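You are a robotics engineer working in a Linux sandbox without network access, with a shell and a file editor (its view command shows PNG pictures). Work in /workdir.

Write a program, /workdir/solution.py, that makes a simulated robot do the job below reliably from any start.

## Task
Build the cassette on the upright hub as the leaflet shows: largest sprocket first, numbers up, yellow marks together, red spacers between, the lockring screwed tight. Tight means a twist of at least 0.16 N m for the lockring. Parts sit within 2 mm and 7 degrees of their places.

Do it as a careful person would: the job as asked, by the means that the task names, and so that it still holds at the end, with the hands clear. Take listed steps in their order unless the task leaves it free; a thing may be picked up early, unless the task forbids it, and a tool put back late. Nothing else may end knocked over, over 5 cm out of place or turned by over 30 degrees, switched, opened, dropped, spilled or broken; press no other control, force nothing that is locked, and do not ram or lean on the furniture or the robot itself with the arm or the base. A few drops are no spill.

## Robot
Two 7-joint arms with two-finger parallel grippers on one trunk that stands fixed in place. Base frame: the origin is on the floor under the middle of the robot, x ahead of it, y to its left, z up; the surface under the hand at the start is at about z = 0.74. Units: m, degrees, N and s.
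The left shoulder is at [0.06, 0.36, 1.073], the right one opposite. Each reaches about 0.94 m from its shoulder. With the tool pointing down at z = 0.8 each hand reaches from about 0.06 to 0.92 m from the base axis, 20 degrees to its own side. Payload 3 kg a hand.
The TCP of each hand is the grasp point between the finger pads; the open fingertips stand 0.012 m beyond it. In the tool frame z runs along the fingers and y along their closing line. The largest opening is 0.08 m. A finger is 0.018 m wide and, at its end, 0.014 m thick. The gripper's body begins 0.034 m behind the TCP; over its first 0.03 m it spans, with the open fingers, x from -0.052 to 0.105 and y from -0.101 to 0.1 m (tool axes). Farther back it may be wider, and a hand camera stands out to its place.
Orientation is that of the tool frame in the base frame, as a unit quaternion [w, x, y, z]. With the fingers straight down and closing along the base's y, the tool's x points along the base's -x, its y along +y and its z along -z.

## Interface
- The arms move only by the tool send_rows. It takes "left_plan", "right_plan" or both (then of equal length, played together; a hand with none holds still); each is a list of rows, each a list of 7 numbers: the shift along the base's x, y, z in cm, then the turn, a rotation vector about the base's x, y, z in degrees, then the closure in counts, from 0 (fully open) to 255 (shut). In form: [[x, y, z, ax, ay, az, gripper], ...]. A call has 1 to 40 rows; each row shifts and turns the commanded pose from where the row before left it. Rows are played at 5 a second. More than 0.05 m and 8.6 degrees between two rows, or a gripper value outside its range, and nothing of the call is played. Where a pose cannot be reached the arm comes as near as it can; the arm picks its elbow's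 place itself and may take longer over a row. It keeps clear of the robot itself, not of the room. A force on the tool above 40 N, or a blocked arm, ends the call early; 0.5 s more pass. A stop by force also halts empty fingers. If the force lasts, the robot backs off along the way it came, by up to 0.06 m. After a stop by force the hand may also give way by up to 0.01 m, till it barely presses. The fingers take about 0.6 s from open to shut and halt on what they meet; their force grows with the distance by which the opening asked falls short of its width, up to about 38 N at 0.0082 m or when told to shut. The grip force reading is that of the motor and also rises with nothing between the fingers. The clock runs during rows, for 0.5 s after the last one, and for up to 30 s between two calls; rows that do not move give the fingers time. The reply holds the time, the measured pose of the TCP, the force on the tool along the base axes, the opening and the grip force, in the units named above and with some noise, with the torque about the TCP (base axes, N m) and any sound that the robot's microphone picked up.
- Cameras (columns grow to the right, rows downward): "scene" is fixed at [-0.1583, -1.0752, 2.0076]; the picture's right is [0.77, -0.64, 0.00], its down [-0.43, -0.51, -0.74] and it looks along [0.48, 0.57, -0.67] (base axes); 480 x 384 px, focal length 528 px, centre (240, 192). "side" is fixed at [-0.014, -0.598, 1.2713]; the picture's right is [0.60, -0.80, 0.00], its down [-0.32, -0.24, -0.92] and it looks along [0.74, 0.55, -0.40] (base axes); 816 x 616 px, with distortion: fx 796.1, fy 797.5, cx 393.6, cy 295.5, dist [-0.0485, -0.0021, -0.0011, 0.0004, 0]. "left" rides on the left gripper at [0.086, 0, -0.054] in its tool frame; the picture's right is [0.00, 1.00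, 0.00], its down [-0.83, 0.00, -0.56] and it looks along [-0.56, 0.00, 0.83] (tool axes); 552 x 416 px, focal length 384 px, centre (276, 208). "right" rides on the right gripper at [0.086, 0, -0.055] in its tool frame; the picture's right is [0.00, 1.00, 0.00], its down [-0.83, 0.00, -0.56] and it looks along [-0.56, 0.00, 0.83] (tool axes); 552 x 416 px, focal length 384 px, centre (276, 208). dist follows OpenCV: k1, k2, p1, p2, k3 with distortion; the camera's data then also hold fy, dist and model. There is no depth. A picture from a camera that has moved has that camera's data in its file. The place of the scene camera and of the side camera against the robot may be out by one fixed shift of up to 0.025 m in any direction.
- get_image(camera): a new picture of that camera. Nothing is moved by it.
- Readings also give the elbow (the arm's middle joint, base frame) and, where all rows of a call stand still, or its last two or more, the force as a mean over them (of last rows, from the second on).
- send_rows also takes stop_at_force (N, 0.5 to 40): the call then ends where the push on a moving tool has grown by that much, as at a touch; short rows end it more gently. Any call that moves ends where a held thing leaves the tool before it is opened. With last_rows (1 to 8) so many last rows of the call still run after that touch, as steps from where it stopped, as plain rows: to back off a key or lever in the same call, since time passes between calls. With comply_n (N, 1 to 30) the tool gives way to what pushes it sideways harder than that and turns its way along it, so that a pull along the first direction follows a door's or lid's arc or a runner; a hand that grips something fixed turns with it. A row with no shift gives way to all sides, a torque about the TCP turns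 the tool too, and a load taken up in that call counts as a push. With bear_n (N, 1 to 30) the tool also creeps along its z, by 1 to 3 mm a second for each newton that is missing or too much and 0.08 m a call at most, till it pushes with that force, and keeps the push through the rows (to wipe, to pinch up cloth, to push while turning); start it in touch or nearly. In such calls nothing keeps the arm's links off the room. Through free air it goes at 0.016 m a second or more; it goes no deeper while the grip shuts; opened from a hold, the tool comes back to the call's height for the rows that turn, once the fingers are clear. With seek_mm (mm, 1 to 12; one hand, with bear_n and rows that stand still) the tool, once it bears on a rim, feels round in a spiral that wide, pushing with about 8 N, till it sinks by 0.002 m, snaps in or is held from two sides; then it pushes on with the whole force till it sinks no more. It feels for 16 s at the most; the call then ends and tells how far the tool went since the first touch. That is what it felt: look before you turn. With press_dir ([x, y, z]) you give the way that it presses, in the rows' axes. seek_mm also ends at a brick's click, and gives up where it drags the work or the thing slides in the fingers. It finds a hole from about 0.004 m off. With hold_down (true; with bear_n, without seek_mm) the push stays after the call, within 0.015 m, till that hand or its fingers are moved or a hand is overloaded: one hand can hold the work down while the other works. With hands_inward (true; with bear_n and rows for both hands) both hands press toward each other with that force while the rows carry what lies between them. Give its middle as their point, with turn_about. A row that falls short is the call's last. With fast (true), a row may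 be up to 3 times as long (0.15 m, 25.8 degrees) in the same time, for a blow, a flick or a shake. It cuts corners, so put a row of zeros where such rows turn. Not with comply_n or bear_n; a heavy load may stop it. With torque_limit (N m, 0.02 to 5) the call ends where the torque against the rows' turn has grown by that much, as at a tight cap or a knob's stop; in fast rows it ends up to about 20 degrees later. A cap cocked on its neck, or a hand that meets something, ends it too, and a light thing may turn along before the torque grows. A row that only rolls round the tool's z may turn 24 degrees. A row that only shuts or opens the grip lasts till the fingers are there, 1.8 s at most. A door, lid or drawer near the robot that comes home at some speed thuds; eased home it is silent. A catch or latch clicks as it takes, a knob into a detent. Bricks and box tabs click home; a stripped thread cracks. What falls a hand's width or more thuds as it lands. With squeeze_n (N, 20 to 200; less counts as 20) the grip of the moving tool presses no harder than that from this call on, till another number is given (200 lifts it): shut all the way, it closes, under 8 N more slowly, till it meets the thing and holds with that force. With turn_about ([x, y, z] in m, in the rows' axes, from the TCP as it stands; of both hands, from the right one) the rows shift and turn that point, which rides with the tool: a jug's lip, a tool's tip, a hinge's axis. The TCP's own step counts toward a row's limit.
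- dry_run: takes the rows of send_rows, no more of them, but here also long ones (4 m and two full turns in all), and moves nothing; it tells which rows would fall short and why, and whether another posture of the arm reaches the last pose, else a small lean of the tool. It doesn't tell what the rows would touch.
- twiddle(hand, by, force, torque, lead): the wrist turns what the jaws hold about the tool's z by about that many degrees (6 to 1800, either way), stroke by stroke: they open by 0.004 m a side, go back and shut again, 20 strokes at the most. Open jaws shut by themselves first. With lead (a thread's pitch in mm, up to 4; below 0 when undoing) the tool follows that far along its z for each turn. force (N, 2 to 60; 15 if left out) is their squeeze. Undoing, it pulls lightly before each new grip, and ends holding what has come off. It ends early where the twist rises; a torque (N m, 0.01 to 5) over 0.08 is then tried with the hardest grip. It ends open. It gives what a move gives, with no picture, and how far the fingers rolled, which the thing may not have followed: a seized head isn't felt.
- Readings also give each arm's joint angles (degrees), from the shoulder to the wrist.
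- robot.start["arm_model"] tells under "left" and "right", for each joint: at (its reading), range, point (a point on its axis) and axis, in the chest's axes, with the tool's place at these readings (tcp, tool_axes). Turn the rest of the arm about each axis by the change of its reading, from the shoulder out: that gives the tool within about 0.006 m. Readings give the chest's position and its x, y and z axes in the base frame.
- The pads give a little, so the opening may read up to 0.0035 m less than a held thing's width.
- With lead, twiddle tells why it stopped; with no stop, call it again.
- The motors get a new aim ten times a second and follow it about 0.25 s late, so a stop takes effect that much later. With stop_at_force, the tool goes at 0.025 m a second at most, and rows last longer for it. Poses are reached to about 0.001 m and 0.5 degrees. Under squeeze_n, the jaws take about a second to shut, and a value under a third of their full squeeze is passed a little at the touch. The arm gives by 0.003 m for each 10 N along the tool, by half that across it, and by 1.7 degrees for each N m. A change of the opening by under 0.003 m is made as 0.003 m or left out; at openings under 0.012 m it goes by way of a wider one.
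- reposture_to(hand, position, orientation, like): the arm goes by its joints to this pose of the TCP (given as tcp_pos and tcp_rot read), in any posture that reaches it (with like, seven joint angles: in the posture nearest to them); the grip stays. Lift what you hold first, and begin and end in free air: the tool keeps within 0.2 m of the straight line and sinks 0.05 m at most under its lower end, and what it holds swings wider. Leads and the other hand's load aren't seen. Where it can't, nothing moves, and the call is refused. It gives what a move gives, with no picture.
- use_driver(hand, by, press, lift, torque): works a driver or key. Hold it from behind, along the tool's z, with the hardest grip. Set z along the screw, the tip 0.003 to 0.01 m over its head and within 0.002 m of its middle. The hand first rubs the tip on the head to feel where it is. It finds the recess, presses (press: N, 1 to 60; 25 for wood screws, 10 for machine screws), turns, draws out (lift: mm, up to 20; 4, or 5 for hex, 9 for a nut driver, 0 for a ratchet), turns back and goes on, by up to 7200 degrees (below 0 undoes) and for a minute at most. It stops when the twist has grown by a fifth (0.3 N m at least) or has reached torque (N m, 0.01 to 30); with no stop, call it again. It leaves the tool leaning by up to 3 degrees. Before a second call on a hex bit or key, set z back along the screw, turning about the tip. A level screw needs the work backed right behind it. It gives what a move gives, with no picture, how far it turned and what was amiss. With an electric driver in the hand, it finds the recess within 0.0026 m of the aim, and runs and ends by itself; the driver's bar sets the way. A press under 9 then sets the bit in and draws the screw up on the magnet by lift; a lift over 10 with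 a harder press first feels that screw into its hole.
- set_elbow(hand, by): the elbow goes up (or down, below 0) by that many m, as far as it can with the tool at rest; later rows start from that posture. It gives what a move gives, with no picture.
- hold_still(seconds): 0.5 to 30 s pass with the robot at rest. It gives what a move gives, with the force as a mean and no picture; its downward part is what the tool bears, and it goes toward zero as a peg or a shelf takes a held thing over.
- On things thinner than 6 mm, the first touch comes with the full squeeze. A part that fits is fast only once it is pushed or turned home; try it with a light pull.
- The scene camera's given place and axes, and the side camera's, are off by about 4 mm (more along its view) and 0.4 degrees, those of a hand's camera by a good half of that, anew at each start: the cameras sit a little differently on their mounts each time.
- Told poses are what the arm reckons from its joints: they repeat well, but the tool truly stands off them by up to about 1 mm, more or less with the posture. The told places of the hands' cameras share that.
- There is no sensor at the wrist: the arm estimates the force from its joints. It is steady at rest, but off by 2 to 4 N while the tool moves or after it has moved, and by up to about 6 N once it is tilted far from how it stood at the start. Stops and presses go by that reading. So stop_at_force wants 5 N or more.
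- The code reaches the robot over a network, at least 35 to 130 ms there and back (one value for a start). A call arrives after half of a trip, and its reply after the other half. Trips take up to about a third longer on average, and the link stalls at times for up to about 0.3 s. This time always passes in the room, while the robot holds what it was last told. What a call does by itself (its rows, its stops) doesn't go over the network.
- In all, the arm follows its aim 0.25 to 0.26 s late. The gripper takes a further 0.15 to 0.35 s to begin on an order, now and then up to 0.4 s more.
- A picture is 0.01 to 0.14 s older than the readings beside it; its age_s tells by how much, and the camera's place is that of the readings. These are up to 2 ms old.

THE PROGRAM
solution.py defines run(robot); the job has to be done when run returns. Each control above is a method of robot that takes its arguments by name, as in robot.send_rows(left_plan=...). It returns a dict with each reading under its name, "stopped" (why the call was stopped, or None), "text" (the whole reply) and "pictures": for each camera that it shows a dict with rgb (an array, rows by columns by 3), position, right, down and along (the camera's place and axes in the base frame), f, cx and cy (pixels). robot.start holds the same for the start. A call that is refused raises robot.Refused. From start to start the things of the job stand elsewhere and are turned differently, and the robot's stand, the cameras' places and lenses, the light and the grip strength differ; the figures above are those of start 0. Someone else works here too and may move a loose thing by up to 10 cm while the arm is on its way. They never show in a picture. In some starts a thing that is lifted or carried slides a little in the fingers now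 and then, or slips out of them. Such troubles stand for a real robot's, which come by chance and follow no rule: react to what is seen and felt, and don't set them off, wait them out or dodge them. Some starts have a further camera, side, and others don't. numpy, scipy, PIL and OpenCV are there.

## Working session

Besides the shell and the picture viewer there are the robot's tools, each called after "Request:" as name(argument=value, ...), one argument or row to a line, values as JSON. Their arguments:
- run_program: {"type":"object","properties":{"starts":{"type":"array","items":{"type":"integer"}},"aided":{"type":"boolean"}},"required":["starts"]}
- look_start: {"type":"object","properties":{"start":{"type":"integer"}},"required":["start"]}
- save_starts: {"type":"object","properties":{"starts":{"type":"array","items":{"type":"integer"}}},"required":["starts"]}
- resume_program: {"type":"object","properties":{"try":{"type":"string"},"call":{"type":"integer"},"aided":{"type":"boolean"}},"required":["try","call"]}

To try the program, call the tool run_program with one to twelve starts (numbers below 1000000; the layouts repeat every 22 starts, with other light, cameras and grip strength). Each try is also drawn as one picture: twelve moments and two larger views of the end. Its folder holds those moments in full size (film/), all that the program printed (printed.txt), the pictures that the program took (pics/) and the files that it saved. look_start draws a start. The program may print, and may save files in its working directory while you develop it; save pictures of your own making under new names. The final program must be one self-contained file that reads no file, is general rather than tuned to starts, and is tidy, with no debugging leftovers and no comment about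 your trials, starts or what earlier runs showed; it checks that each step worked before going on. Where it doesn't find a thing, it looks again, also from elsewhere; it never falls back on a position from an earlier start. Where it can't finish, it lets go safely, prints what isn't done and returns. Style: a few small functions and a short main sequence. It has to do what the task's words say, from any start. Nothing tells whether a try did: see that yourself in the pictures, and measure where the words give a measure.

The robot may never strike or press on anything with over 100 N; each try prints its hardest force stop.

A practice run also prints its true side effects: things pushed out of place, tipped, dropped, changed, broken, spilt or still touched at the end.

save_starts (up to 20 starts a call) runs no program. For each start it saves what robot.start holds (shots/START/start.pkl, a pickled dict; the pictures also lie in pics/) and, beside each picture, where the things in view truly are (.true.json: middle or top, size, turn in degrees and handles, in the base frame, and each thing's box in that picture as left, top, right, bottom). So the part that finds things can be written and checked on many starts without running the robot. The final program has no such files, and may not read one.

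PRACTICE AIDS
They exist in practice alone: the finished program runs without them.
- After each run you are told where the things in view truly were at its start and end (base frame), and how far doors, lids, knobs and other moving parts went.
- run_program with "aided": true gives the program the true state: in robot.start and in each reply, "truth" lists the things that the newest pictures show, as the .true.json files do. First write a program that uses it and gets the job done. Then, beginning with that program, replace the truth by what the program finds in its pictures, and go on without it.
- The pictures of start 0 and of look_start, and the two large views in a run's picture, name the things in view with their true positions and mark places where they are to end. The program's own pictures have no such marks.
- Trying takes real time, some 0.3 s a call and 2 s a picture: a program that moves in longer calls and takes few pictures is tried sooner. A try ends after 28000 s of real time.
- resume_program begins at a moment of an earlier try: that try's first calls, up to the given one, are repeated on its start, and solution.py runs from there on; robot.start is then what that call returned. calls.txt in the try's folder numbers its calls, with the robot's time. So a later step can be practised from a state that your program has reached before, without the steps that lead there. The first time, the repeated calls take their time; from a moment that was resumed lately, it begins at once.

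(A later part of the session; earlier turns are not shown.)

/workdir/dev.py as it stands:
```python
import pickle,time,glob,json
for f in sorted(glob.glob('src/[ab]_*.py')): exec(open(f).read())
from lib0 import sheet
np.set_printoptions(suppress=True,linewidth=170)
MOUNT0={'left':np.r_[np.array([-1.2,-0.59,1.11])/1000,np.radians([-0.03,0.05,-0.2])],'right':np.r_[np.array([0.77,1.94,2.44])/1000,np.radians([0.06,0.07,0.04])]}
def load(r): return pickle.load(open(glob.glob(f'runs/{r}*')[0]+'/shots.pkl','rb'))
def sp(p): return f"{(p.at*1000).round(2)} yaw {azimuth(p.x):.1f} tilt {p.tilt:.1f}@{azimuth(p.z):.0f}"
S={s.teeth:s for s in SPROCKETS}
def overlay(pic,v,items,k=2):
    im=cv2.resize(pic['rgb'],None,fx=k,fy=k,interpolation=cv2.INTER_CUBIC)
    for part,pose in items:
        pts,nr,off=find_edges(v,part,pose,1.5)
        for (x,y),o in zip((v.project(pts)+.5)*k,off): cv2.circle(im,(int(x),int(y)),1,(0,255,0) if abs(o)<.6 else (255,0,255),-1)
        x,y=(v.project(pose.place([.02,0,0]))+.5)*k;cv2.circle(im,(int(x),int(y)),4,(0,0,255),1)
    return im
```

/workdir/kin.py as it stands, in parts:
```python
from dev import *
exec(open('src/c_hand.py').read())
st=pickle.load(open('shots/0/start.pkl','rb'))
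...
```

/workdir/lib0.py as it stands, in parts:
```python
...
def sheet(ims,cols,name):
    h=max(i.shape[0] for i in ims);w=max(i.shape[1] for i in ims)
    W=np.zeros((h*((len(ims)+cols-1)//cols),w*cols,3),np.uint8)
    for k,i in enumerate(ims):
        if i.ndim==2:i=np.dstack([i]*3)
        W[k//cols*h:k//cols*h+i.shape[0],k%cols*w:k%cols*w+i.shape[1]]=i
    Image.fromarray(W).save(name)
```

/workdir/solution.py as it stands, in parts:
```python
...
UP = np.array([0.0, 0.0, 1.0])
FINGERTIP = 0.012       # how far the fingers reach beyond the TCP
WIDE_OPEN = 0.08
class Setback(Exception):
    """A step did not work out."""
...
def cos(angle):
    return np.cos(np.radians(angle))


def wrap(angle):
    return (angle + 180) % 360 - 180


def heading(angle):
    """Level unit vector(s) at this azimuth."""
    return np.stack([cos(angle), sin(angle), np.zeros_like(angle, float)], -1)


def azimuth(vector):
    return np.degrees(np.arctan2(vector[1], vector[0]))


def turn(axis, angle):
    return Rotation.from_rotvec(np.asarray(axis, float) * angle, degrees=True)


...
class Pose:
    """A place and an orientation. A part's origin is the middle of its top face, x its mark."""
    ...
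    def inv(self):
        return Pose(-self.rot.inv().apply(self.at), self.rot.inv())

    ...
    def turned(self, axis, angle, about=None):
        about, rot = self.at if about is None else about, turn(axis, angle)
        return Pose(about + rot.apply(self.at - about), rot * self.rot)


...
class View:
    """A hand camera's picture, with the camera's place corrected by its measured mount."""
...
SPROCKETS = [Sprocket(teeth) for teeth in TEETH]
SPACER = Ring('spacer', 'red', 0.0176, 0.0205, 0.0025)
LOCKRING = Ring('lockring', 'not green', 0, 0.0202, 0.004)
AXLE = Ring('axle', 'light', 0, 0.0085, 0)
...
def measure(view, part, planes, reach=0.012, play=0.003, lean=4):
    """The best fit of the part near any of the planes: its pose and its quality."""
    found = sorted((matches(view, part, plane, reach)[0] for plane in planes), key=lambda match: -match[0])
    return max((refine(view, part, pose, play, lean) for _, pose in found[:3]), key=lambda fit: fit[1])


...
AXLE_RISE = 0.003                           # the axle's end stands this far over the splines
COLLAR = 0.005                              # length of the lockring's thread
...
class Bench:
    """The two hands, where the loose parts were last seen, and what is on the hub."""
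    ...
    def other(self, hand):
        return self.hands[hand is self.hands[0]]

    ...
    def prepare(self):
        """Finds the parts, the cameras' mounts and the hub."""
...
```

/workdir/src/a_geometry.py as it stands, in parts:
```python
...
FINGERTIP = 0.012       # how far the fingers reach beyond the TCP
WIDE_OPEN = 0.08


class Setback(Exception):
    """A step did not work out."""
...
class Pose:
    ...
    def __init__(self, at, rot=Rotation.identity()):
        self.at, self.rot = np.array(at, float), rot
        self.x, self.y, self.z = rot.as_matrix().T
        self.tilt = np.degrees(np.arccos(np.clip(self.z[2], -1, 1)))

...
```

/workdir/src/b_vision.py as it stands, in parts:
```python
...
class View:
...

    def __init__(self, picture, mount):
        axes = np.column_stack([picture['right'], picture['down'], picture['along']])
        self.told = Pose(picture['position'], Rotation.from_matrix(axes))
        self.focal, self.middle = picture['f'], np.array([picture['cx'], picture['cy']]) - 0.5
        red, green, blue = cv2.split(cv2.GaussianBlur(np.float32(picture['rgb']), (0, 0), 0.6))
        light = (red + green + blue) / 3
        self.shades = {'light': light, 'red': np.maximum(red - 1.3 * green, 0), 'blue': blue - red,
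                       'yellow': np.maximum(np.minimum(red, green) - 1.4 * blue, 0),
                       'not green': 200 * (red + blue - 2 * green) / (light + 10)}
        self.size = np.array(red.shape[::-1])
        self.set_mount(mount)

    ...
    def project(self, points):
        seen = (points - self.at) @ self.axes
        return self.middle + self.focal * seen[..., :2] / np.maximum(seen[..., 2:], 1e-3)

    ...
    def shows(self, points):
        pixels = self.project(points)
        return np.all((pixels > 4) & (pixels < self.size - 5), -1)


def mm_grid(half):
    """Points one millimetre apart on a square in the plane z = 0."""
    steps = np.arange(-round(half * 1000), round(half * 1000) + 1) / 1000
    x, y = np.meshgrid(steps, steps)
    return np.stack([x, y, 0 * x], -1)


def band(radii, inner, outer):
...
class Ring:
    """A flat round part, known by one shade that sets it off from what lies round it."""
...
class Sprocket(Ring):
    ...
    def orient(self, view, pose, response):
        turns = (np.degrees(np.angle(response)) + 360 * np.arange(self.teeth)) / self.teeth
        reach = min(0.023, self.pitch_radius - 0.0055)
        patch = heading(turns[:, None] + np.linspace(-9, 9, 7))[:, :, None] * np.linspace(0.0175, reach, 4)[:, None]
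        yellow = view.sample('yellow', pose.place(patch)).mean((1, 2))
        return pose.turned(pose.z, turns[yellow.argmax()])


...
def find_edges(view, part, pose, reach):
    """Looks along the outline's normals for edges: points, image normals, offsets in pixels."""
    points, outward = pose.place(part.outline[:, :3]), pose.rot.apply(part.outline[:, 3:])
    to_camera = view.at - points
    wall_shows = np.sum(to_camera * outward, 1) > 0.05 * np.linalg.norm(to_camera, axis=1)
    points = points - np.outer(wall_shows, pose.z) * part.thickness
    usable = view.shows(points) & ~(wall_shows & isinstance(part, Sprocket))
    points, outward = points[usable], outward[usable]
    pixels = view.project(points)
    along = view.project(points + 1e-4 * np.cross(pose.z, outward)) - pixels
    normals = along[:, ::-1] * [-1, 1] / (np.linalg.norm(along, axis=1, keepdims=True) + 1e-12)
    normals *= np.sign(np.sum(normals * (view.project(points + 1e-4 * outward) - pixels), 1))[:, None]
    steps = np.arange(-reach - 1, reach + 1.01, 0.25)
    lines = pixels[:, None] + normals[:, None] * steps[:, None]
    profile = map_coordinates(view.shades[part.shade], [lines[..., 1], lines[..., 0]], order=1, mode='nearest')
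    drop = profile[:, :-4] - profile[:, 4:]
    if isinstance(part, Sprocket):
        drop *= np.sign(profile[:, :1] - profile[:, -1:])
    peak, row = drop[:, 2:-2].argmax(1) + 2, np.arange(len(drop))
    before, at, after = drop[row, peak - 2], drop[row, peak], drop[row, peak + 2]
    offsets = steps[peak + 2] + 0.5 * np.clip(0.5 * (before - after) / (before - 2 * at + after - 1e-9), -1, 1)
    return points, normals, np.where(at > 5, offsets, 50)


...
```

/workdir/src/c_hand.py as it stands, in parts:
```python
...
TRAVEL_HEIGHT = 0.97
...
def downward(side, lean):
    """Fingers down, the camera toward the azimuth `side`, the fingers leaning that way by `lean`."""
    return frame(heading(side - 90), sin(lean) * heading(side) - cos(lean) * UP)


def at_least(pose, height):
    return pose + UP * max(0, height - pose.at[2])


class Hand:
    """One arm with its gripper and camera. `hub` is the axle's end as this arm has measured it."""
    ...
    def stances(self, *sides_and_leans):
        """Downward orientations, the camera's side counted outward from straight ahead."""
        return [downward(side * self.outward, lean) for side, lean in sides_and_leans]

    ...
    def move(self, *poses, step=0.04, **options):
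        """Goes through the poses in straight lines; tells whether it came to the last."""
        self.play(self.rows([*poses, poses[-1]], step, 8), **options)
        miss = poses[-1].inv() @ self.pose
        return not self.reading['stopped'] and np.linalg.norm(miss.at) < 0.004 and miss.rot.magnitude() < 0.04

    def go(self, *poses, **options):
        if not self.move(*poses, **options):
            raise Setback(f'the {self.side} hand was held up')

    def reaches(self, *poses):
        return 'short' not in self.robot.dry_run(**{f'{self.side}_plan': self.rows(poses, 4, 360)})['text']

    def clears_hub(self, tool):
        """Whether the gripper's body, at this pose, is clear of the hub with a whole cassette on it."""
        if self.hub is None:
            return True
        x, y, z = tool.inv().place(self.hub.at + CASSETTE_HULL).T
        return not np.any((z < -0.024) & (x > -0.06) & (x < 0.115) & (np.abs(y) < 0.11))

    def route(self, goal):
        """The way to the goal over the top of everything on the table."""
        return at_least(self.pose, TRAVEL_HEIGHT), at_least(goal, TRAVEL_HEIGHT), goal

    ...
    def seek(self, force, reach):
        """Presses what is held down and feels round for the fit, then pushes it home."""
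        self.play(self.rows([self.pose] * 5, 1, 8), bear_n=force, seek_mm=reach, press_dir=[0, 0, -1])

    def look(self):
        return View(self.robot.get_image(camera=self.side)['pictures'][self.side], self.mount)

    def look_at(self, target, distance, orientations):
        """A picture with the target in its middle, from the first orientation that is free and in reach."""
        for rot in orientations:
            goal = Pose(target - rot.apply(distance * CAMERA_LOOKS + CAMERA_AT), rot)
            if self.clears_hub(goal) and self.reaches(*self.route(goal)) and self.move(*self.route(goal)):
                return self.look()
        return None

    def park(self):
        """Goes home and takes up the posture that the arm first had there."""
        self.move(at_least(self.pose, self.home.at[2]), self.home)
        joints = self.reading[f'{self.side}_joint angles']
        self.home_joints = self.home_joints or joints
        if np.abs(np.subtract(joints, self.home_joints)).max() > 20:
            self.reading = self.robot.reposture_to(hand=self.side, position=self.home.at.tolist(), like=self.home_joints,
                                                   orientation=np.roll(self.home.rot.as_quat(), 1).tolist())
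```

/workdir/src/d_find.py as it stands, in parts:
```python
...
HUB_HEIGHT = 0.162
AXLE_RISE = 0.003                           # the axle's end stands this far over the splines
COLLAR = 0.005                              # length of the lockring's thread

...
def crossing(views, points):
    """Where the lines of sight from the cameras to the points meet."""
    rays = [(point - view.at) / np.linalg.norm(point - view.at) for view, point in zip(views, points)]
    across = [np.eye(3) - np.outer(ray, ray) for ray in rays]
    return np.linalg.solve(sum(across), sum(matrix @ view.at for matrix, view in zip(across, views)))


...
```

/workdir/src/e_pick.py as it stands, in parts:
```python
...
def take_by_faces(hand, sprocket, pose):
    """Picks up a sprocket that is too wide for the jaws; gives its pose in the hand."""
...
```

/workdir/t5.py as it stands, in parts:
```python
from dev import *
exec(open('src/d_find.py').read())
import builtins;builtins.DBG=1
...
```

```bash
cd /workdir && cat >> src/e_pick.py <<'E'
FLATS = np.arange(36, 157, 20)      # directions from the mark across which a sprocket lies flat in the jaws


def level(pose):
    return Pose(pose.at, turn(UP, azimuth(pose.x)))


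def plan_grip(hand, part, pose, depth):
    """A grip across the part, leaning as little as it can, that suits both its place and the hub."""
    away = azimuth(hand.hub.at - hand.shoulder)
    sides = sorted(np.r_[FLATS + 90, FLATS - 90], key=lambda side: abs(wrap(side + azimuth(hand.hub.x) - away - 20 * hand.outward)))
    for lean in range(0, 20, 3):
        for side in sides:
            slant = lean * np.sign(cos(side + azimuth(hand.hub.x) - away))
            grip = Pose(-UP * part.thickness / 2, downward(side, slant)) @ Pose(UP * (depth - part.thickness / 2 - FINGERTIP))
            pick, place = level(pose) @ grip, hand.hub @ grip + heading(away) * 0.008
            if hand.clears_hub(pick) and hand.reaches(*hand.route(pick), at_least(pick, TRAVEL_HEIGHT), place, place - UP * 0.03):
                log('grip', part.name, 'side', round(wrap(side + azimuth(hand.hub.x))), 'lean', slant)
                return grip
    raise Setback(f'{part.name} is out of reach')


def take_across(hand, part, pose, depth):
    """Picks a part up by its rim, the fingertips `depth` under its top face; gives its pose in the hand."""
    if not isinstance(part, Sprocket):
        pose = Pose(pose.at, hand.hub.rot)
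    grip = plan_grip(hand, part, pose, depth)
    hand.opening = min(2 * part.radius + 0.016, WIDE_OPEN)
    hand.go(*hand.route(level(pose) @ grip + UP * 0.05))
    pose, quality = measure(hand.look(), part, [pose], reach=0.02, play=0.0003 if part is LOCKRING else 0.003)
    log('take', part.name, pose, quality)
    if quality < 0.55:
        raise Setback(f'{part.name} is not where it was')
    goal = level(pose) @ grip
    hand.go(goal + UP * 0.008, step=0.02)
    hand.go(goal, step=0.002, stop_at_force=8)
    log('  miss', (hand.pose.at - goal.at) * 1000)
    hand.grip(0, squeeze_n=200)
    hand.go(goal + UP * 0.01, goal + UP * 0.03, step=0.005)
    log('  width', hand.width)
    if abs(hand.width - 2 * part.radius) > 0.005:
        raise Setback(f'{part.name} did not come with the hand')
    return grip.inv()


E
cat > src/f_fit.py <<'E'
# ---------------------------------------------------------------- building the stack

FIRST_SEAT = 0.0382         # from the axle's end down to the shoulder that bears the stack
FINGER_THICKNESS = 0.014
WRIST_OVER = [45, 48, -12, 100, -135, 60, 70]       # joint angles with the wrist above a level tool


def seat_height(stack):
    """The height of the top of these parts on the hub, from the axle's end."""
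    return sum(part.thickness for part in stack) - FIRST_SEAT


def sight(eyes, hand, part, hold):
    """Measures the held part and the axle in one picture: the part's pose in the hand, and the hub's pose."""
    view, expected = eyes.look(), hand.pose @ hold
    planes = [expected.turned(hand.pose.y, angle) for angle in (0, -7, 7)]
    pose, quality = measure(view, part, planes, reach=0.015)
    end, shown = measure(view, AXLE, [eyes.hub], reach=0.003, play=0.0002, lean=0.01)
    log('  sight rel', (pose.at - end.at) * 1000, 'yaw', round(wrap(azimuth(pose.x) - azimuth(eyes.hub.x)), 1), 'tilt', round(pose.tilt, 1), round(azimuth(pose.z)), round(quality, 2),
        'axle', (end.at - eyes.hub.at) * 1000, round(shown, 2), 'moved', (expected.inv() @ pose).at * 1000)
    if quality < 0.5:
        raise Setback(f'{part.name} is not in the hand')
    return hand.pose.inv() @ pose, Pose(end.at, eyes.hub.rot) if shown > 0.6 else eyes.hub


def thread_on(eyes, hand, part, hold, release):
    """Centres the held part over the splines and lowers it till its top is at the height `release`."""
    over = part.thickness - AXLE_RISE + 0.002
    for attempt in range(8):
        hold, hub = sight(eyes, hand, part, hold)
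        offset = hub.inv() @ hand.pose @ hold
        if offset.at[2] < max(release + 0.001, over - 0.005):
            break
        if np.hypot(*offset.at[:2]) > 0.0007 and attempt < 3 or offset.at[2] > over + 0.002:
            hand.move((hub + UP * over) @ hold.inv(), step=0.004)
        else:
            hand.move((hub + UP * max(release, over - 0.008)) @ hold.inv(), step=0.002, stop_at_force=6)
            if hand.reading['stopped']:
                hand.seek(6, 3)
    else:
        raise Setback(f'{part.name} does not go onto the splines')
    hand.move((hub + UP * release) @ hold.inv(), step=0.004, stop_at_force=8)
    sight(eyes, hand, part, hold)


def watch_hub(eyes):
    view = eyes.look_at(eyes.hub.at, 0.2, eyes.stances((0, 25), (0, 15), (30, 10), (60, -5)))
    if not view:
        raise Setback('the hub cannot be watched')
    return view


def put_on_by_faces(bench, hand, sprocket, hold):
    """Threads a pinched sprocket on under the other hand's camera, and draws the fingers out sideways."""
    eyes = bench.other(hand)
    goal = (eyes.hub + UP * 0.012) @ hold.inv()
    hand.go(at_least(hand.pose, 1.0), Pose([0.65, 0.25 * hand.outward, 1.08], hand.pose.rot))
    hand.reposture(Pose([0.65, goal.at[1], 1.08], goal.rot), WRIST_OVER)
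    hand.go(*hand.route(goal))
    log(hand.reading[hand.side + '_joint angles'])
    watch_hub(eyes)
    room = FINGER_THICKNESS + 0.004 if bench.stack else 0.001
    thread_on(eyes, hand, sprocket, hold, seat_height(bench.stack + [sprocket]) + room - SPACER.thickness * bool(bench.stack))
    hand.grip(0.006)
    hand.go(hand.pose - hand.pose.z * 0.03, step=0.004)
    on_stack(eyes.look(), eyes, sprocket, bench.stack)
    eyes.park()
    hand.go(hand.pose - hand.pose.z * 0.03, Pose([0.65, goal.at[1], 1.08], goal.rot))
    hand.reposture(hand.home, hand.home_joints)


def put_on_across(bench, hand, part, hold):
    """Threads a part on under the hand's own camera and lets it go just over its seat."""
    hand.go(*hand.route((hand.hub + UP * (part.thickness + 0.004 + COLLAR * (part is LOCKRING))) @ hold.inv()))
    grip = hold.inv()
    corner = FINGERTIP * -grip.z[2] + 0.009 * abs(grip.x[2]) - grip.at[2]
    below = part.thickness + SPACER.thickness * (part is not SPACER)
    thread_on(hand, hand, part, hold, seat_height(bench.stack + [part]) + max(0, corner - below + 0.0005))
    hand.grip(2 * part.radius + 0.008)
    hand.go(hand.pose + UP * 0.05, step=0.01)
    on_stack(hand.look(), hand, part, bench.stack)


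def on_stack(view, eyes, part, stack):
    """Where the part is on the hub, from its proper place."""
    seat = eyes.hub + UP * seat_height(stack + [part])
    rises = np.arange(0, eyes.hub.at[2] - seat.at[2] + 0.005, 0.005)
    pose, quality = measure(view, part, [seat + UP * rise for rise in rises], reach=0.004)
    log('SEAT', part.name, (pose.at - seat.at) * 1000, 'yaw', round(wrap(azimuth(pose.x) - azimuth(eyes.hub.x)), 1), 'tilt', round(pose.tilt, 1), round(azimuth(pose.z)), round(quality, 2))


def fit(bench, part):
    def hand_for(pose):
        return bench.hands[int(pose.at[1] < bench.hands[0].hub.at[1])]

    item = max((item for item in bench.loose if item[0] is part), key=lambda item: abs(hand_for(item[1]).shoulder[1] - bench.hands[0].hub.at[1]))
    bench.loose.remove(item)
    hand = hand_for(item[1])
    log('=====', part.name, hand.side)
    if 2 * part.radius > WIDE_OPEN:
        put_on_by_faces(bench, hand, part, take_by_faces(hand, part, item[1]))
    else:
        put_on_across(bench, hand, part, take_across(hand, part, item[1], 0.004 if len(bench.stack) < 15 else 0.003))
        hand.park()
    bench.stack.append(part)


E
python - <<'E'
p='src/c_hand.py';s=open(p).read()
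old=s[s.index('    def park'):]
s=s.replace(old,'''    def reposture(self, goal, joints):
        try:
            self.reading = self.robot.reposture_to(hand=self.side, position=goal.at.tolist(), like=joints,
                                                   orientation=np.roll(goal.rot.as_quat(), 1).tolist())
        except self.robot.Refused as refusal:
            raise Setback(f'the {self.side} arm cannot change its posture: {refusal}')

    def park(self):
        """Goes home and takes up the posture that the arm first had there."""
        self.move(at_least(self.pose, self.home.at[2]), self.home)
        joints = self.reading[f'{self.side}_joint angles']
        self.home_joints = self.home_joints or joints
        if np.abs(np.subtract(joints, self.home_joints)).max() > 20:
            self.reposture(self.home, self.home_joints)


''');open(p,'w').write(s)
E
cat > src/z_dev.py <<'E'
import pickle,base64
np.set_printoptions(suppress=True,linewidth=170,precision=2)
shots={};TRUTH=[None];NCALL=[0];LOG=open('log.txt','w')
def sp(p): return f"{(p.at*1000).round(2)} yaw {azimuth(p.x):.1f} tilt {p.tilt:.1f}@{azimuth(p.z):.0f}"
def log(*a): print(*[sp(x) if isinstance(x,Pose) else round(float(x),4) if isinstance(x,float) else x for x in a],file=LOG,flush=True)
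def look(self):
    r=self.robot.get_image(camera=self.side);pic=r['pictures'][self.side];TRUTH[0]=r.get('truth')
    shots[len(shots)]=dict(pic,rgb=None,jpg=cv2.imencode('.png',pic['rgb'])[1],mount=self.mount.copy(),side=self.side);LOG.write(f'[{len(shots)-1}]')
    return View(pic,self.mount)
Hand.look=look
_play=Hand.play
def play(self,rows,**o):
    _play(self,rows,**o);l=self.reading;k=self.side
    odd=l['stopped'] or ('short' in l['text'] and l['text'].split('chest axes')[1][60:300].replace('\n',' '))
    if odd or VERBOSE or 'seek_mm' in o: log(f"   {k} t={l['clock']} {(self.pose.at*1000).round(1)} F{l[k+'_wrist_force']} w{self.width} {'SEEK' if 'seek_mm' in o else ''} {l.get(f'the {k} tool went since the first touch','')} {(odd or '').split('; the commanded')[0]}")
Hand.play=play
VERBOSE=False
def save(): pickle.dump(shots,open('shots.pkl','wb'))
PARTS={p.name:p for p in SPROCKETS+[SPACER,LOCKRING]}
def pk(p): return p and (p.at,p.rot.as_quat())
def up(p): return p and Pose(p[0],Rotation.from_quat(p[1]))
def dump(b,name):
    log('STATE',name,'clock',max(h.reading['clock'] for h in b.hands))
    pickle.dump(dict(hands=[(h.mount,pk(h.hub),h.home_joints,h.opening) for h in b.hands],loose=[(k.name,pk(p)) for k,p in b.loose],stack=[k.name for k in b.stack]),open(f'state_{name}.pkl','wb'))
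def restore(b,s):
    s=pickle.loads(base64.b64decode(s))
    for h,(m,hub,j,o) in zip(b.hands,s['hands']): h.mount,h.hub,h.home_joints,h.opening=m,up(hub),j,o
    b.loose=[(PARTS[k],up(p)) for k,p in s['loose']];b.stack=[PARTS[k] for k in s['stack']]
E
cat > x2.py <<'E'
def run(robot):
  try:
    b=Bench(robot)
    if STATE: restore(b,STATE)
    else: b.prepare()
    order=[p for s in SPROCKETS for p in(s,SPACER)][:-1]
    for part in order[len(b.stack):]:
        dump(b,len(b.stack));fit(b,part)
    dump(b,len(b.stack))
  finally: save()
E
cat > mk.py <<'E'
import sys,glob,base64,re
s=''.join(open(f).read() for f in sorted(glob.glob('src/[a-y]_*.py')))+open('src/z_dev.py').read()+open(sys.argv[1]).read()
st=None
if len(sys.argv)>2:
    d=glob.glob(f'runs/{sys.argv[2]}*')[0];st=base64.b64encode(open(f'{d}/state_{sys.argv[3]}.pkl','rb').read())
    t=re.search(rf'STATE {sys.argv[3]} clock (\S+)',open(d+'/log.txt').read())[1];print(d,'clock',t)
    L=open(d+'/calls.txt').read().splitlines();print(*[l[:100] for l in L if t in l[:40]][:3],sep='\n')
open('solution.py','w').write(s+f'\nSTATE={st!r}\n');compile(s,'s','exec')
E
python - <<'E'
p='dev.py';s=open(p).read()
s=s.replace("def load(r): return pickle.load(open(glob.glob(f'runs/{r}*')[0]+'/shots.pkl','rb'))","""def load(r):
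    s=pickle.load(open(glob.glob(f'runs/{r}*')[0]+'/shots.pkl','rb'))
    for p in s.values():
        if 'jpg' in p: p['rgb']=cv2.imdecode(p['jpg'],1)
    return s""");open(p,'w').write(s)
E
cat > sh.py <<'E'
from dev import *
import sys
s=load(sys.argv[1]);names=[int(k) for k in sys.argv[2:]]
ims=[s[k]['rgb'].copy() for k in names]
for k,i in zip(names,ims): cv2.putText(i,str(k),(5,25),0,.8,(255,255,0),2)
sheet(ims,2 if len(ims)<5 else 3,'v/a.png')
E
python mk.py x2.py; head -5 runs/016_start0/calls.txt
```

```text
1 4.4 s send_rows
2 8.8 s send_rows
3 8.8 s dry_run
4 11.6 s send_rows
5 11.7 s get_image
```

Request:
run_program(
  starts=[0],
)

```text
start 0: the program crashed; ended at 243 s after 166 calls; force stops 0; side effects: cog spacer is still touched; picture: runs/017_start0/film.png
truly, at the start (base frame, m): cassette sprocket middle [0.845, 0.318, 0.775], turned -73.0 degrees; cassette sprocket middle [0.832, 0.158, 0.775], turned -73.0 degrees; cassette sprocket middle [0.722, 0.355, 0.775], turned -93.0 degrees; cassette sprocket middle [0.714, 0.25, 0.775], turned -109.0 degrees; cassette sprocket middle [0.706, 0.138, 0.775], turned -126.0 degrees; spacer ring middle [0.624, 0.357, 0.775], turned -94.0 degrees; spacer ring middle [0.618, 0.282, 0.775], turned -94.0 degrees; spacer ring middle [0.613, 0.208, 0.775], turned -94.0 degrees; spacer ring middle [0.607, 0.133, 0.775], turned -94.0 degrees; cassette sprocket middle [0.817, -0.209, 0.775], turned -99.0 degrees; cassette sprocket middle [0.816, -0.369, 0.775], turned -97.0 degrees; cassette sprocket middle [0.686, -0.218, 0.775], turned -122.0 degrees; cassette sprocket middle [0.691, -0.358, 0.775], turned -122.0 degrees; spacer ring middle [0.595, -0.175, 0.775], turned -90.0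 degrees; spacer ring middle [0.594, -0.25, 0.775], turned -90.0 degrees; spacer ring middle [0.593, -0.325, 0.775], turned -90.0 degrees
truly, at the end (base frame, m): cassette sprocket middle [0.768, -0.015, 0.865], turned -91.0 degrees; cassette sprocket middle [0.832, 0.159, 0.775], turned -73.0 degrees; cassette sprocket middle [0.722, 0.355, 0.775], turned -93.0 degrees; cassette sprocket middle [0.714, 0.25, 0.775], turned -109.0 degrees; cassette sprocket middle [0.706, 0.138, 0.775], turned -126.0 degrees; spacer ring middle [0.768, -0.015, 0.894], turned -92.0 degrees; spacer ring middle [0.618, 0.283, 0.775], turned -94.0 degrees; spacer ring middle [0.613, 0.208, 0.775], turned -94.0 degrees; spacer ring middle [0.607, 0.133, 0.775], turned -94.0 degrees; cassette sprocket middle [0.817, -0.209, 0.775], turned -99.0 degrees; cassette sprocket middle [0.816, -0.369, 0.775], turned -97.0 degrees; cassette sprocket middle [0.686, -0.218, 0.775], turned -122.0 degrees; cassette sprocket middle [0.691, -0.358, 0.775], turned -122.0 degrees; spacer ring middle [0.595, -0.175, 0.775], turned -90.0 degrees; spacer ring middle [0.594, -0.25, 0.775], turned -90.0 degrees; spacer ring middle [0.593, -0.325, 0.775], turned -90.0 degrees
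Traceback (most recent call last):
  File "solution.py", line 795, in run
    dump(b,len(b.stack));fit(b,part)
                         ~~~^^^^^^^^
  File "solution.py", line 755, in fit
    put_on_across(bench, hand, part, take_across(hand, part, item[1], 0.004 if len(bench.stack) < 15 else 0.003))
    ~~~~~~~~~~~~~^^^^^^^^^^^^^^^^^^^^^^^^^^^^^^^^^^^^^^^^^^^^^^^^^^^^^^^^^^^^^^^^^^^^^^^^^^^^^^^^^^^^^^^^^^^^^^^^
  File "solution.py", line 730, in put_on_across
    thread_on(hand, hand, part, hold, seat_height(bench.stack + [part]) + max(0, corner - below + 0.0005))
    ~~~~~~~~~^^^^^^^^^^^^^^^^^^^^^^^^^^^^^^^^^^^^^^^^^^^^^^^^^^^^^^^^^^^^^^^^^^^^^^^^^^^^^^^^^^^^^^^^^^^^^
  File "solution.py", line 682, in thread_on
    hold, hub = sight(eyes, hand, part, hold)
                ~~~~~^^^^^^^^^^^^^^^^^^^^^^^^
  File "solution.py", line 674, in sight
    raise Setback(f'{part.name} is not in the hand')
<run_path>.Setback: spacer is not in the hand
```

```bash
cd /workdir && sed -n '/STATE 0/,$p' runs/017_start0/log.txt; n=$(grep -o '\[[0-9]*\]' runs/017_start0/log.txt | tail -1 | tr -d '[]'); python sh.py 017 $((n-3)) $((n-2)) $((n-1)) $n
```

```text
STATE 0 clock 158.9
===== sprocket 28 left
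[34]inspect sprocket 28 [845.2  317.33 776.41] yaw -163.2 tilt 0.1@-51 1.0
[35]inspect sprocket 28 [851.65 319.58 775.3 ] yaw -161.8 tilt 23.0@18 0.997
[50.7, 41.9, -15.3, 103.4, -133.3, 57.0, 72.7]
[36][37]  sight rel [-0.49  2.55 12.2 ] yaw -0.5 tilt 0.3 34 0.93 axle [ 0.1   0.11 -0.01] 0.8 moved [-0.08 -2.3  -0.4 ]
[38]  sight rel [-0.16  0.17  0.5 ] yaw -0.0 tilt 0.2 121 0.94 axle [-0.05  0.02  0.  ] 0.97 moved [ 0.4   0.17 -0.07]
[39]  sight rel [-0.05  0.04 -6.71] yaw -0.0 tilt 0.2 148 0.94 axle [-0.03  0.02  0.  ] 0.93 moved [-0.23 -0.08  0.29]
[40]  sight rel [  0.13   0.11 -35.89] yaw -0.1 tilt 0.3 -46 0.95 axle [-0.05  0.01  0.  ] 0.93 moved [ 0.14  0.24 -0.14]
[41]SEAT sprocket 28 [-0.01  0.11  0.37] yaw -0.1 tilt 0.1 55 1.0
STATE 1 clock 224.7
===== spacer left
grip spacer side 66 lean -0.0
[42]take spacer [624.44 357.21 777.89] yaw -179.9 tilt 0.1@26 0.9083
  miss [ 0.06 -0.21 -0.39]
  width 0.0372
[43]  sight rel [ 0.72 -1.05  6.22] yaw -0.0 tilt 0.3 45 0.57 axle [0.04 0.06 0.03] 0.93 moved [-0.47  0.84 -0.56]
[44]  sight rel [ 0.07 -0.25  1.48] yaw -0.1 tilt 0.3 76 0.62 axle [0.01 0.07 0.01] 0.95 moved [-0.02 -0.11  0.24]
[45]  sight rel [-0.93 -0.87 -8.97] yaw 0.3 tilt 3.3 -68 0.34 axle [ 0.17 -0.04  0.  ] 1.0 moved [ 0.99  1.5  -2.34]
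```

View /workdir/v/a.png

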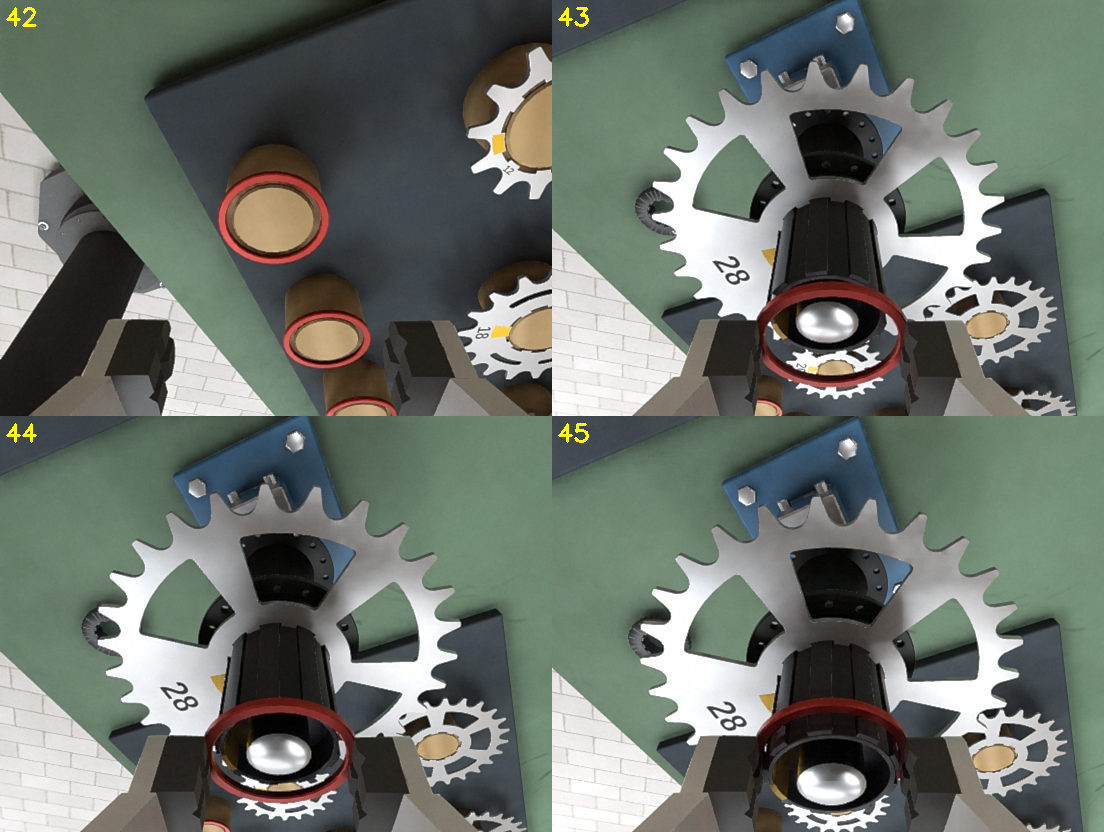

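```bash
cd /workdir && python - <<'E'
p='src/b_vision.py';s=open(p).read()
s=s.replace("""    def __init__(self, picture, mount):
        axes""","""    def __init__(self, picture, mount, hub=None):
        self.hub = hub
        axes""")
s=s.replace("""        return np.all((pixels > 4) & (pixels < self.size - 5), -1)
""","""        return np.all((pixels > 4) & (pixels < self.size - 5), -1)

    def behind_hub(self, points):
        if self.hub is None:
            return np.zeros(len(points), bool)
        start, ray = points - self.hub.at + UP * AXLE_RISE, self.at - points
        nearest = -np.sum(start[:, :2] * ray[:, :2], 1) / np.sum(ray[:, :2] ** 2, 1)
        passing = start + ray * np.minimum(np.maximum(nearest, 0), -start[:, 2] / ray[:, 2])[:, None]
        return (start[:, 2] < 0) & (np.hypot(passing[:, 0], passing[:, 1]) < SPLINE_RADIUS)
""")
s=s.replace("usable = view.shows(points) & ~(wall_shows & isinstance(part, Sprocket))","usable = view.shows(points) & ~view.behind_hub(points) & ~(wall_shows & isinstance(part, Sprocket))")
s=s.replace("        return pose.turned(pose.z, turns[yellow.argmax()])","        yellow[np.abs(wrap(turns)).argmin()] += 15      # a hidden mark is taken to be where it was expected\n        return pose.turned(pose.z, turns[yellow.argmax()])")
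open(p,'w').write(s)
p='src/d_find.py';s=open(p).read()
s=s.replace("AXLE_RISE = 0.003                           # the axle's end stands this far over the splines\n","");open(p,'w').write(s)
p='src/a_geometry.py';s=open(p).read()
s=s.replace("WIDE_OPEN = 0.08\n","WIDE_OPEN = 0.08\nSPLINE_RADIUS = 0.0173\nAXLE_RISE = 0.003       # the axle's end stands this far over the splines\n");open(p,'w').write(s)
p='src/c_hand.py';s=open(p).read()
s=s.replace("['pictures'][self.side], self.mount)","['pictures'][self.side], self.mount, self.hub)");open(p,'w').write(s)
p='src/z_dev.py';s=open(p).read()
s=s.replace("View(pic,self.mount)","View(pic,self.mount,self.hub)").replace("side=self.side)","side=self.side,hub=pk(self.hub),tool=pk(self.pose))");open(p,'w').write(s)
E
cat > t6.py <<'E'
from dev import *
s=load('017');st=pickle.load(open('runs/017_start0/state_1.pkl','rb'));hub=Pose(st['hands'][0][1][0]);ims=[]
for name in('old','ratio','sqrt'):
  for R,r in((.0205,.0176),(.0207,.0177)):
    P=Ring('s','red',r,R,.0025)
    for k,at in((42,[.6244,.3572,.7765]),(43,hub.at+[0,0,.006]),(44,hub.at+[0,0,.001]),(45,hub.at+[0,0,-.007])):
        v=View(s[k],s[k]['mount'],hub);r_,g,b=cv2.split(cv2.GaussianBlur(np.float32(s[k]['rgb']),(0,0),.6))
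        if name=='ratio':v.shades['red']=200*np.maximum(r_-1.3*g,0)/(r_+g+20)
        if name=='sqrt':v.shades['red']=np.minimum(np.maximum(r_-1.5*g,0),30)*3
        p,q=measure(v,P,[Pose(at)]);print(name,R,k,sp(Pose(p.at-hub.at*(k>42),p.rot)),round(q,2))
        if R==.0205 and k!=44:
            x,y=(v.project(p.at)*3).astype(int);ims.append(overlay(s[k],v,[(P,p)],3)[max(0,y-200):y+190,x-250:x+250])
sheet(ims,3,'v/a.png')
E
python t6.py
```

```text
old 0.0205 42 [624.44 357.21 777.87] yaw 0.0 tilt 0.1@33 0.9
old 0.0205 43 [ 0.76 -0.99  6.24] yaw -0.0 tilt 0.4@45 0.56
old 0.0205 44 [ 0.   -0.4   1.31] yaw 0.0 tilt 0.5@59 0.65
old 0.0205 45 [-0.23 -0.15 -7.39] yaw 0.0 tilt 1.7@-27 0.56
old 0.0207 42 [624.16 356.61 776.99] yaw 0.0 tilt 0.1@47 0.92
old 0.0207 43 [ 0.51 -1.59  5.76] yaw -0.0 tilt 0.3@47 0.54
old 0.0207 44 [-0.2  -0.84  0.97] yaw -0.0 tilt 0.4@72 0.64
old 0.0207 45 [ -1.11  -3.26 -10.56] yaw 0.0 tilt 1.0@-113 0.62
ratio 0.0205 42 [624.5  357.35 778.17] yaw -0.0 tilt 0.2@155 0.97
ratio 0.0205 43 [ 0.83 -0.86  6.3 ] yaw 0.0 tilt 0.7@53 0.58
ratio 0.0205 44 [ 0.1  -0.15  1.51] yaw 0.0 tilt 0.7@55 0.52
ratio 0.0205 45 [ -1.44  -4.66 -11.79] yaw 0.0 tilt 4.4@88 0.28
ratio 0.0207 42 [624.22 356.75 777.27] yaw -0.0 tilt 0.2@151 0.97
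ratio 0.0207 43 [ 0.58 -1.41  5.86] yaw -0.0 tilt 0.6@57 0.55
ratio 0.0207 44 [-0.15 -0.71  1.09] yaw -0.0 tilt 0.6@56 0.47
ratio 0.0207 45 [ -1.79  -5.5  -12.39] yaw -0.0 tilt 4.1@84 0.25
sqrt 0.0205 42 [624.47 357.31 777.96] yaw -0.0 tilt 0.3@178 0.98
sqrt 0.0205 43 [ 0.88 -0.81  6.44] yaw -0.0 tilt 0.1@45 0.57
sqrt 0.0205 44 [ 0.01 -0.27  1.43] yaw -0.0 tilt 0.2@135 0.48
sqrt 0.0205 45 [ -1.29  -4.23 -11.48] yaw 0.0 tilt 2.5@111 0.31
sqrt 0.0207 42 [624.21 356.72 777.07] yaw -0.0 tilt 0.3@-177 0.98
sqrt 0.0207 43 [ 0.65 -1.34  6.  ] yaw -0.0 tilt 0.1@-9 0.55
sqrt 0.0207 44 [-0.13 -0.61  1.14] yaw -0.0 tilt 0.2@-150 0.48
sqrt 0.0207 45 [ -1.6   -4.8  -11.66] yaw -0.1 tilt 2.8@76 0.25
```

View /workdir/v/a.png

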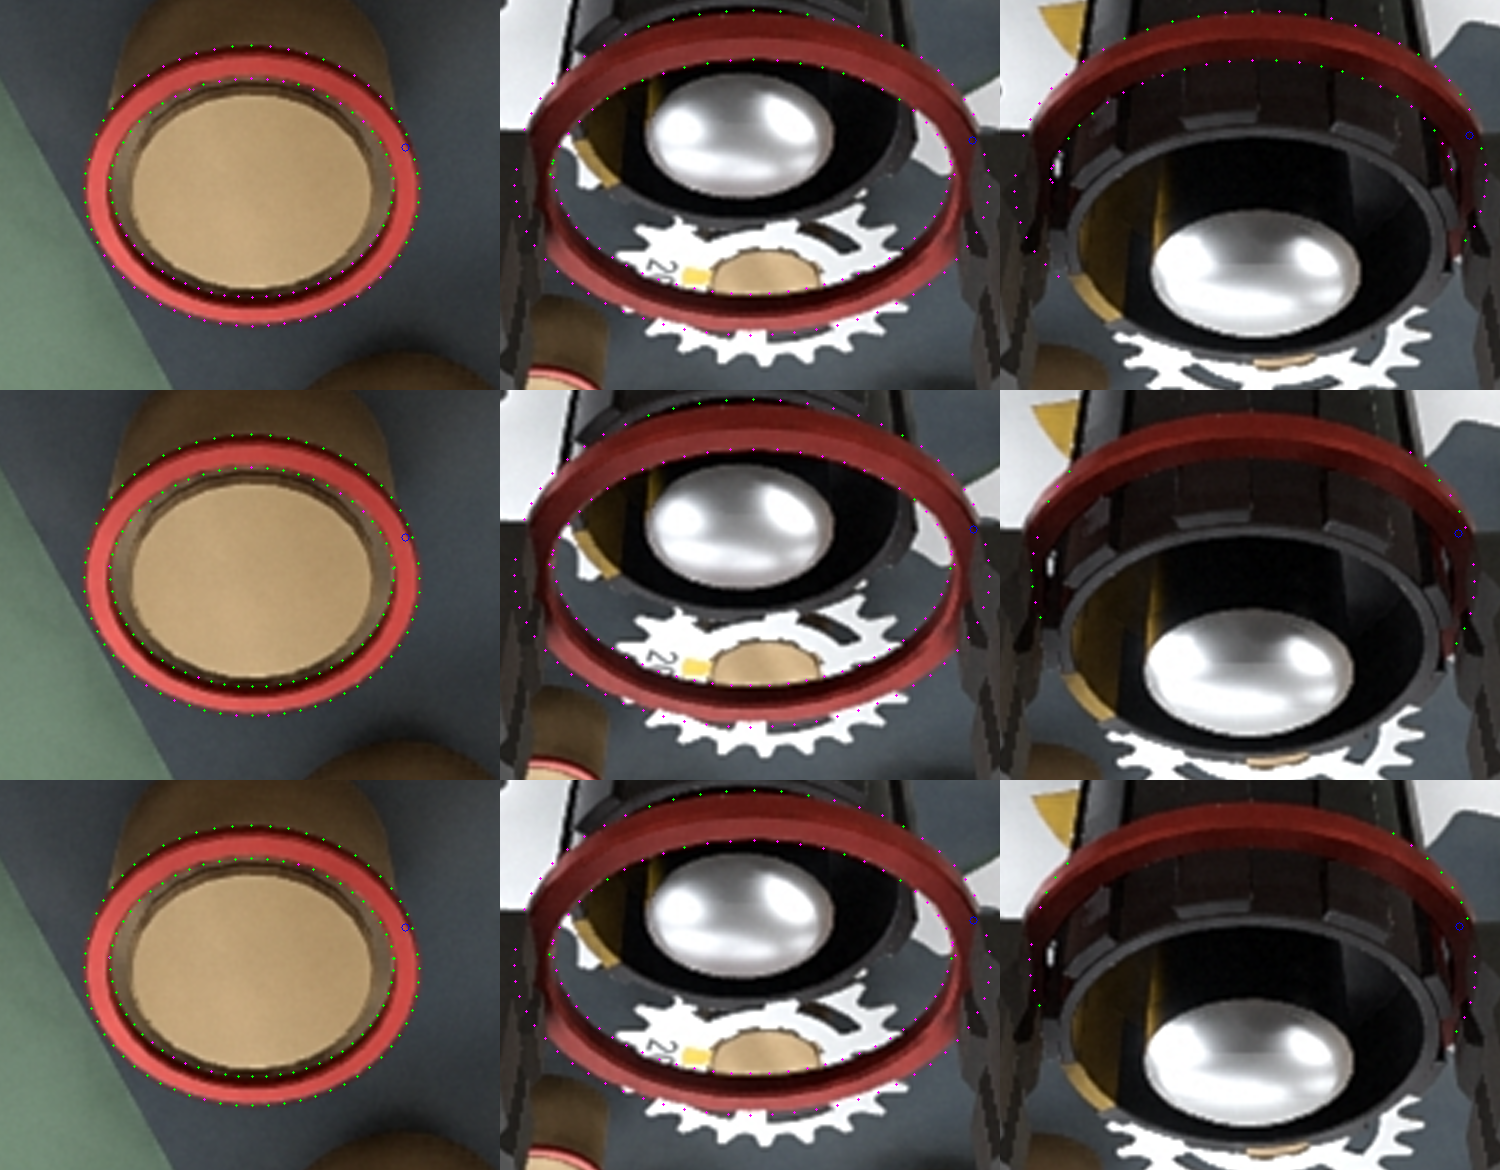

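```bash
cd /workdir && cat > t6.py <<'E'
from dev import *
exec(open('src/d_find.py').read())
s=load('017');st=pickle.load(open('runs/017_start0/state_1.pkl','rb'))
for hi,side in enumerate(('left','right')):
  mount=st['hands'][hi][0]
  for name,(at,q) in pickle.load(open('runs/017_start0/state_0.pkl','rb'))['loose']:
    if (at[1]>0)!=(hi==0) or name=='lockring':continue
    P={p.name:p for p in SPROCKETS+[SPACER]}[name];vs=[];ps=[]
    for k,pic in s.items():
        if pic['side']!=side or k>34:continue
        v=View(pic,mount);g=Pose(at,Rotation.from_quat(q))
        if not v.shows(at) or np.linalg.norm(v.at-at)>.25:continue
        p,ql=measure(v,P,[g])
        if ql>.85:vs.append(v);ps.append(p.at)
    if len(vs)<4:continue
    c=crossing(vs,ps);d=np.array([np.linalg.norm(v.at-c) for v in vs]);e=np.array([np.linalg.norm(v.at-p) for v,p in zip(vs,ps)])
    print(side,name,len(vs),(c*1000).round(2),'size ratio',(d/e).mean().round(4),(d/e).std().round(4),'dR mm',round(((d/e).mean()-1)*P.radius*1000,2))
E
python t6.py
```

```text
left sprocket 18 9 [714.72 249.22 776.67] size ratio 1.0001 0.0014 dR mm 0.01
right sprocket 16 9 [ 690.86 -357.35  776.03] size ratio 1.0002 0.001 dR mm 0.01
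```

```bash
cd /workdir && sed -i 's/if ql>.85/if ql>.7/; s/len(vs)<4/len(vs)<3/; s/>.25:continue/>.3:continue/' t6.py && python t6.py; head -40 runs/017_start0/log.txt | grep -v '^spacer\|^sprocket'
```

```text
left sprocket 18 9 [714.72 249.22 776.67] size ratio 1.0001 0.0014 dR mm 0.01
left sprocket 12 3 [722.88 354.69 776.66] size ratio 1.0039 0.0025 dR mm 0.1
left sprocket 14 5 [705.87 138.03 776.64] size ratio 1.0022 0.0012 dR mm 0.07
left spacer 4 [613.4  207.68 778.  ] size ratio 0.9977 0.0041 dR mm -0.05
left spacer 4 [619.32 282.15 777.64] size ratio 0.9962 0.0072 dR mm -0.08
right sprocket 26 3 [ 815.24 -368.61  775.89] size ratio 0.9989 0.0002 dR mm -0.06
right sprocket 16 9 [ 690.86 -357.35  776.03] size ratio 1.0002 0.001 dR mm 0.01
right spacer 6 [ 593.38 -323.84  777.07] size ratio 1.0003 0.0029 dR mm 0.01
right spacer 3 [ 592.47 -398.77  776.86] size ratio 0.9986 0.007 dR mm -0.03
[0][1][2][3][4][5][6][7]sprocket 22 [832.8  157.14 778.03] yaw -163.1 tilt 0.1@-104 1.0
lockring [632.05 -37.05 748.41] yaw -0.0 tilt 1.7@-94 1.0
lockring [590.57 280.31 749.81] yaw 0.0 tilt 3.1@156 0.95
[8][9][10][11][12][13][14][15][16]calibrate left 9 [-0.8  -0.59  1.07] [-0.06 -0.08 -0.15] [0.2  0.65] [714.72 249.2  776.61]
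[17]axle [768.38 -15.31 902.33] 0.9667
[18]axle [768.86 -15.42 902.34] 0.9667
[19]axle [769.48 -15.28 903.61] 0.9833
[20]axle [769.11 -15.03 903.78] 1.0
groove 179.875 25.5 88.175385
groove 179.25 22.75 52.88588
groove -178.75 25.25 65.254326
hub [768.73 -15.36 902.59] yaw -179.9 tilt 0.0@0
[21][22][23][24][25][26][27][28][29]calibrate right 9 [0.54 2.   2.69] [0.08 0.09 0.11] [0.23 0.74] [ 690.83 -357.35  776.03]
[30]axle [767.62 -14.27 902.04] 0.95
[31]axle [767.71 -14.18 901.46] 1.0
[32]axle [768.24 -14.01 902.45] 1.0
[33]axle [767.88 -14.23 902.57] 1.0
groove 179.875 25.0 77.72338
groove 179.25 24.25 53.91628
groove 178.125 26.0 88.72541
hub [767.71 -14.11 901.79] yaw 179.1 tilt 0.0@0
STATE 0 clock 158.9
===== sprocket 28 left
[34]inspect sprocket 28 [845.2  317.33 776.41] yaw -163.2 tilt 0.1@-51 1.0
```

```bash
cd /workdir && python - <<'E'
p='src/b_vision.py';s=open(p).read()
s=s.replace("'not green': 200 * (red + blue - 2 * green) / (light + 10)}","'not green': 200 * np.minimum(red + blue - 2 * green, 0) / (light + 10)}")
open(p,'w').write(s)
p='src/f_fit.py';s=open(p).read()
old=s[s.index('def thread_on'):s.index('def watch_hub')]
s=s.replace(old,'''def centre(eyes, hand, part, hold, height):
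    """Brings the held part level over the hub, mark to groove, its top at this height."""
    for _ in range(4):
        hold, hub = sight(eyes, hand, part, hold)
        error = (hub + UP * height).inv() @ hand.pose @ hold
        if np.hypot(*error.at[:2]) < 0.0006 and abs(error.at[2]) < 0.002 and error.rot.magnitude() < 0.02:
            break
        hand.move((hub + UP * height) @ hold.inv(), step=0.004)
    return hold, hub


def thread_on(eyes, hand, part, hold, release):
    """Lowers the held part onto the splines till its top is at the height `release`."""
    on_rim = part.thickness - AXLE_RISE
    for _ in range(4):
        hold, hub = centre(eyes, hand, part, hold, on_rim + 0.002)
        if not hand.move((hub + UP * max(release, on_rim - 0.005)) @ hold.inv(), step=0.002, stop_at_force=6):
            hand.seek(6, 3)
        reached = hub.inv() @ hand.pose @ (hold if eyes is hand else sight(eyes, hand, part, hold)[0])
        log('  reached', reached.at * 1000, 'release', release)
        if reached.at[2] < max(release + 0.001, on_rim - 0.003):
            hand.move(hand.pose - UP * (reached.at[2] - release), step=0.004, stop_at_force=8)
            return
        hand.move(hand.pose + UP * 0.006)
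    raise Setback(f'{part.name} does not go onto the splines')


''').replace("if quality < 0.5:\n        raise Setback(f'{part.name} is not in the hand')","if quality < 0.35:\n        raise Setback(f'{part.name} is not in the hand')")
open(p,'w').write(s)
E
python mk.py x2.py 017 1
```

```text
runs/017_start0 clock 224.7
147 224.7 s reposture_to
```

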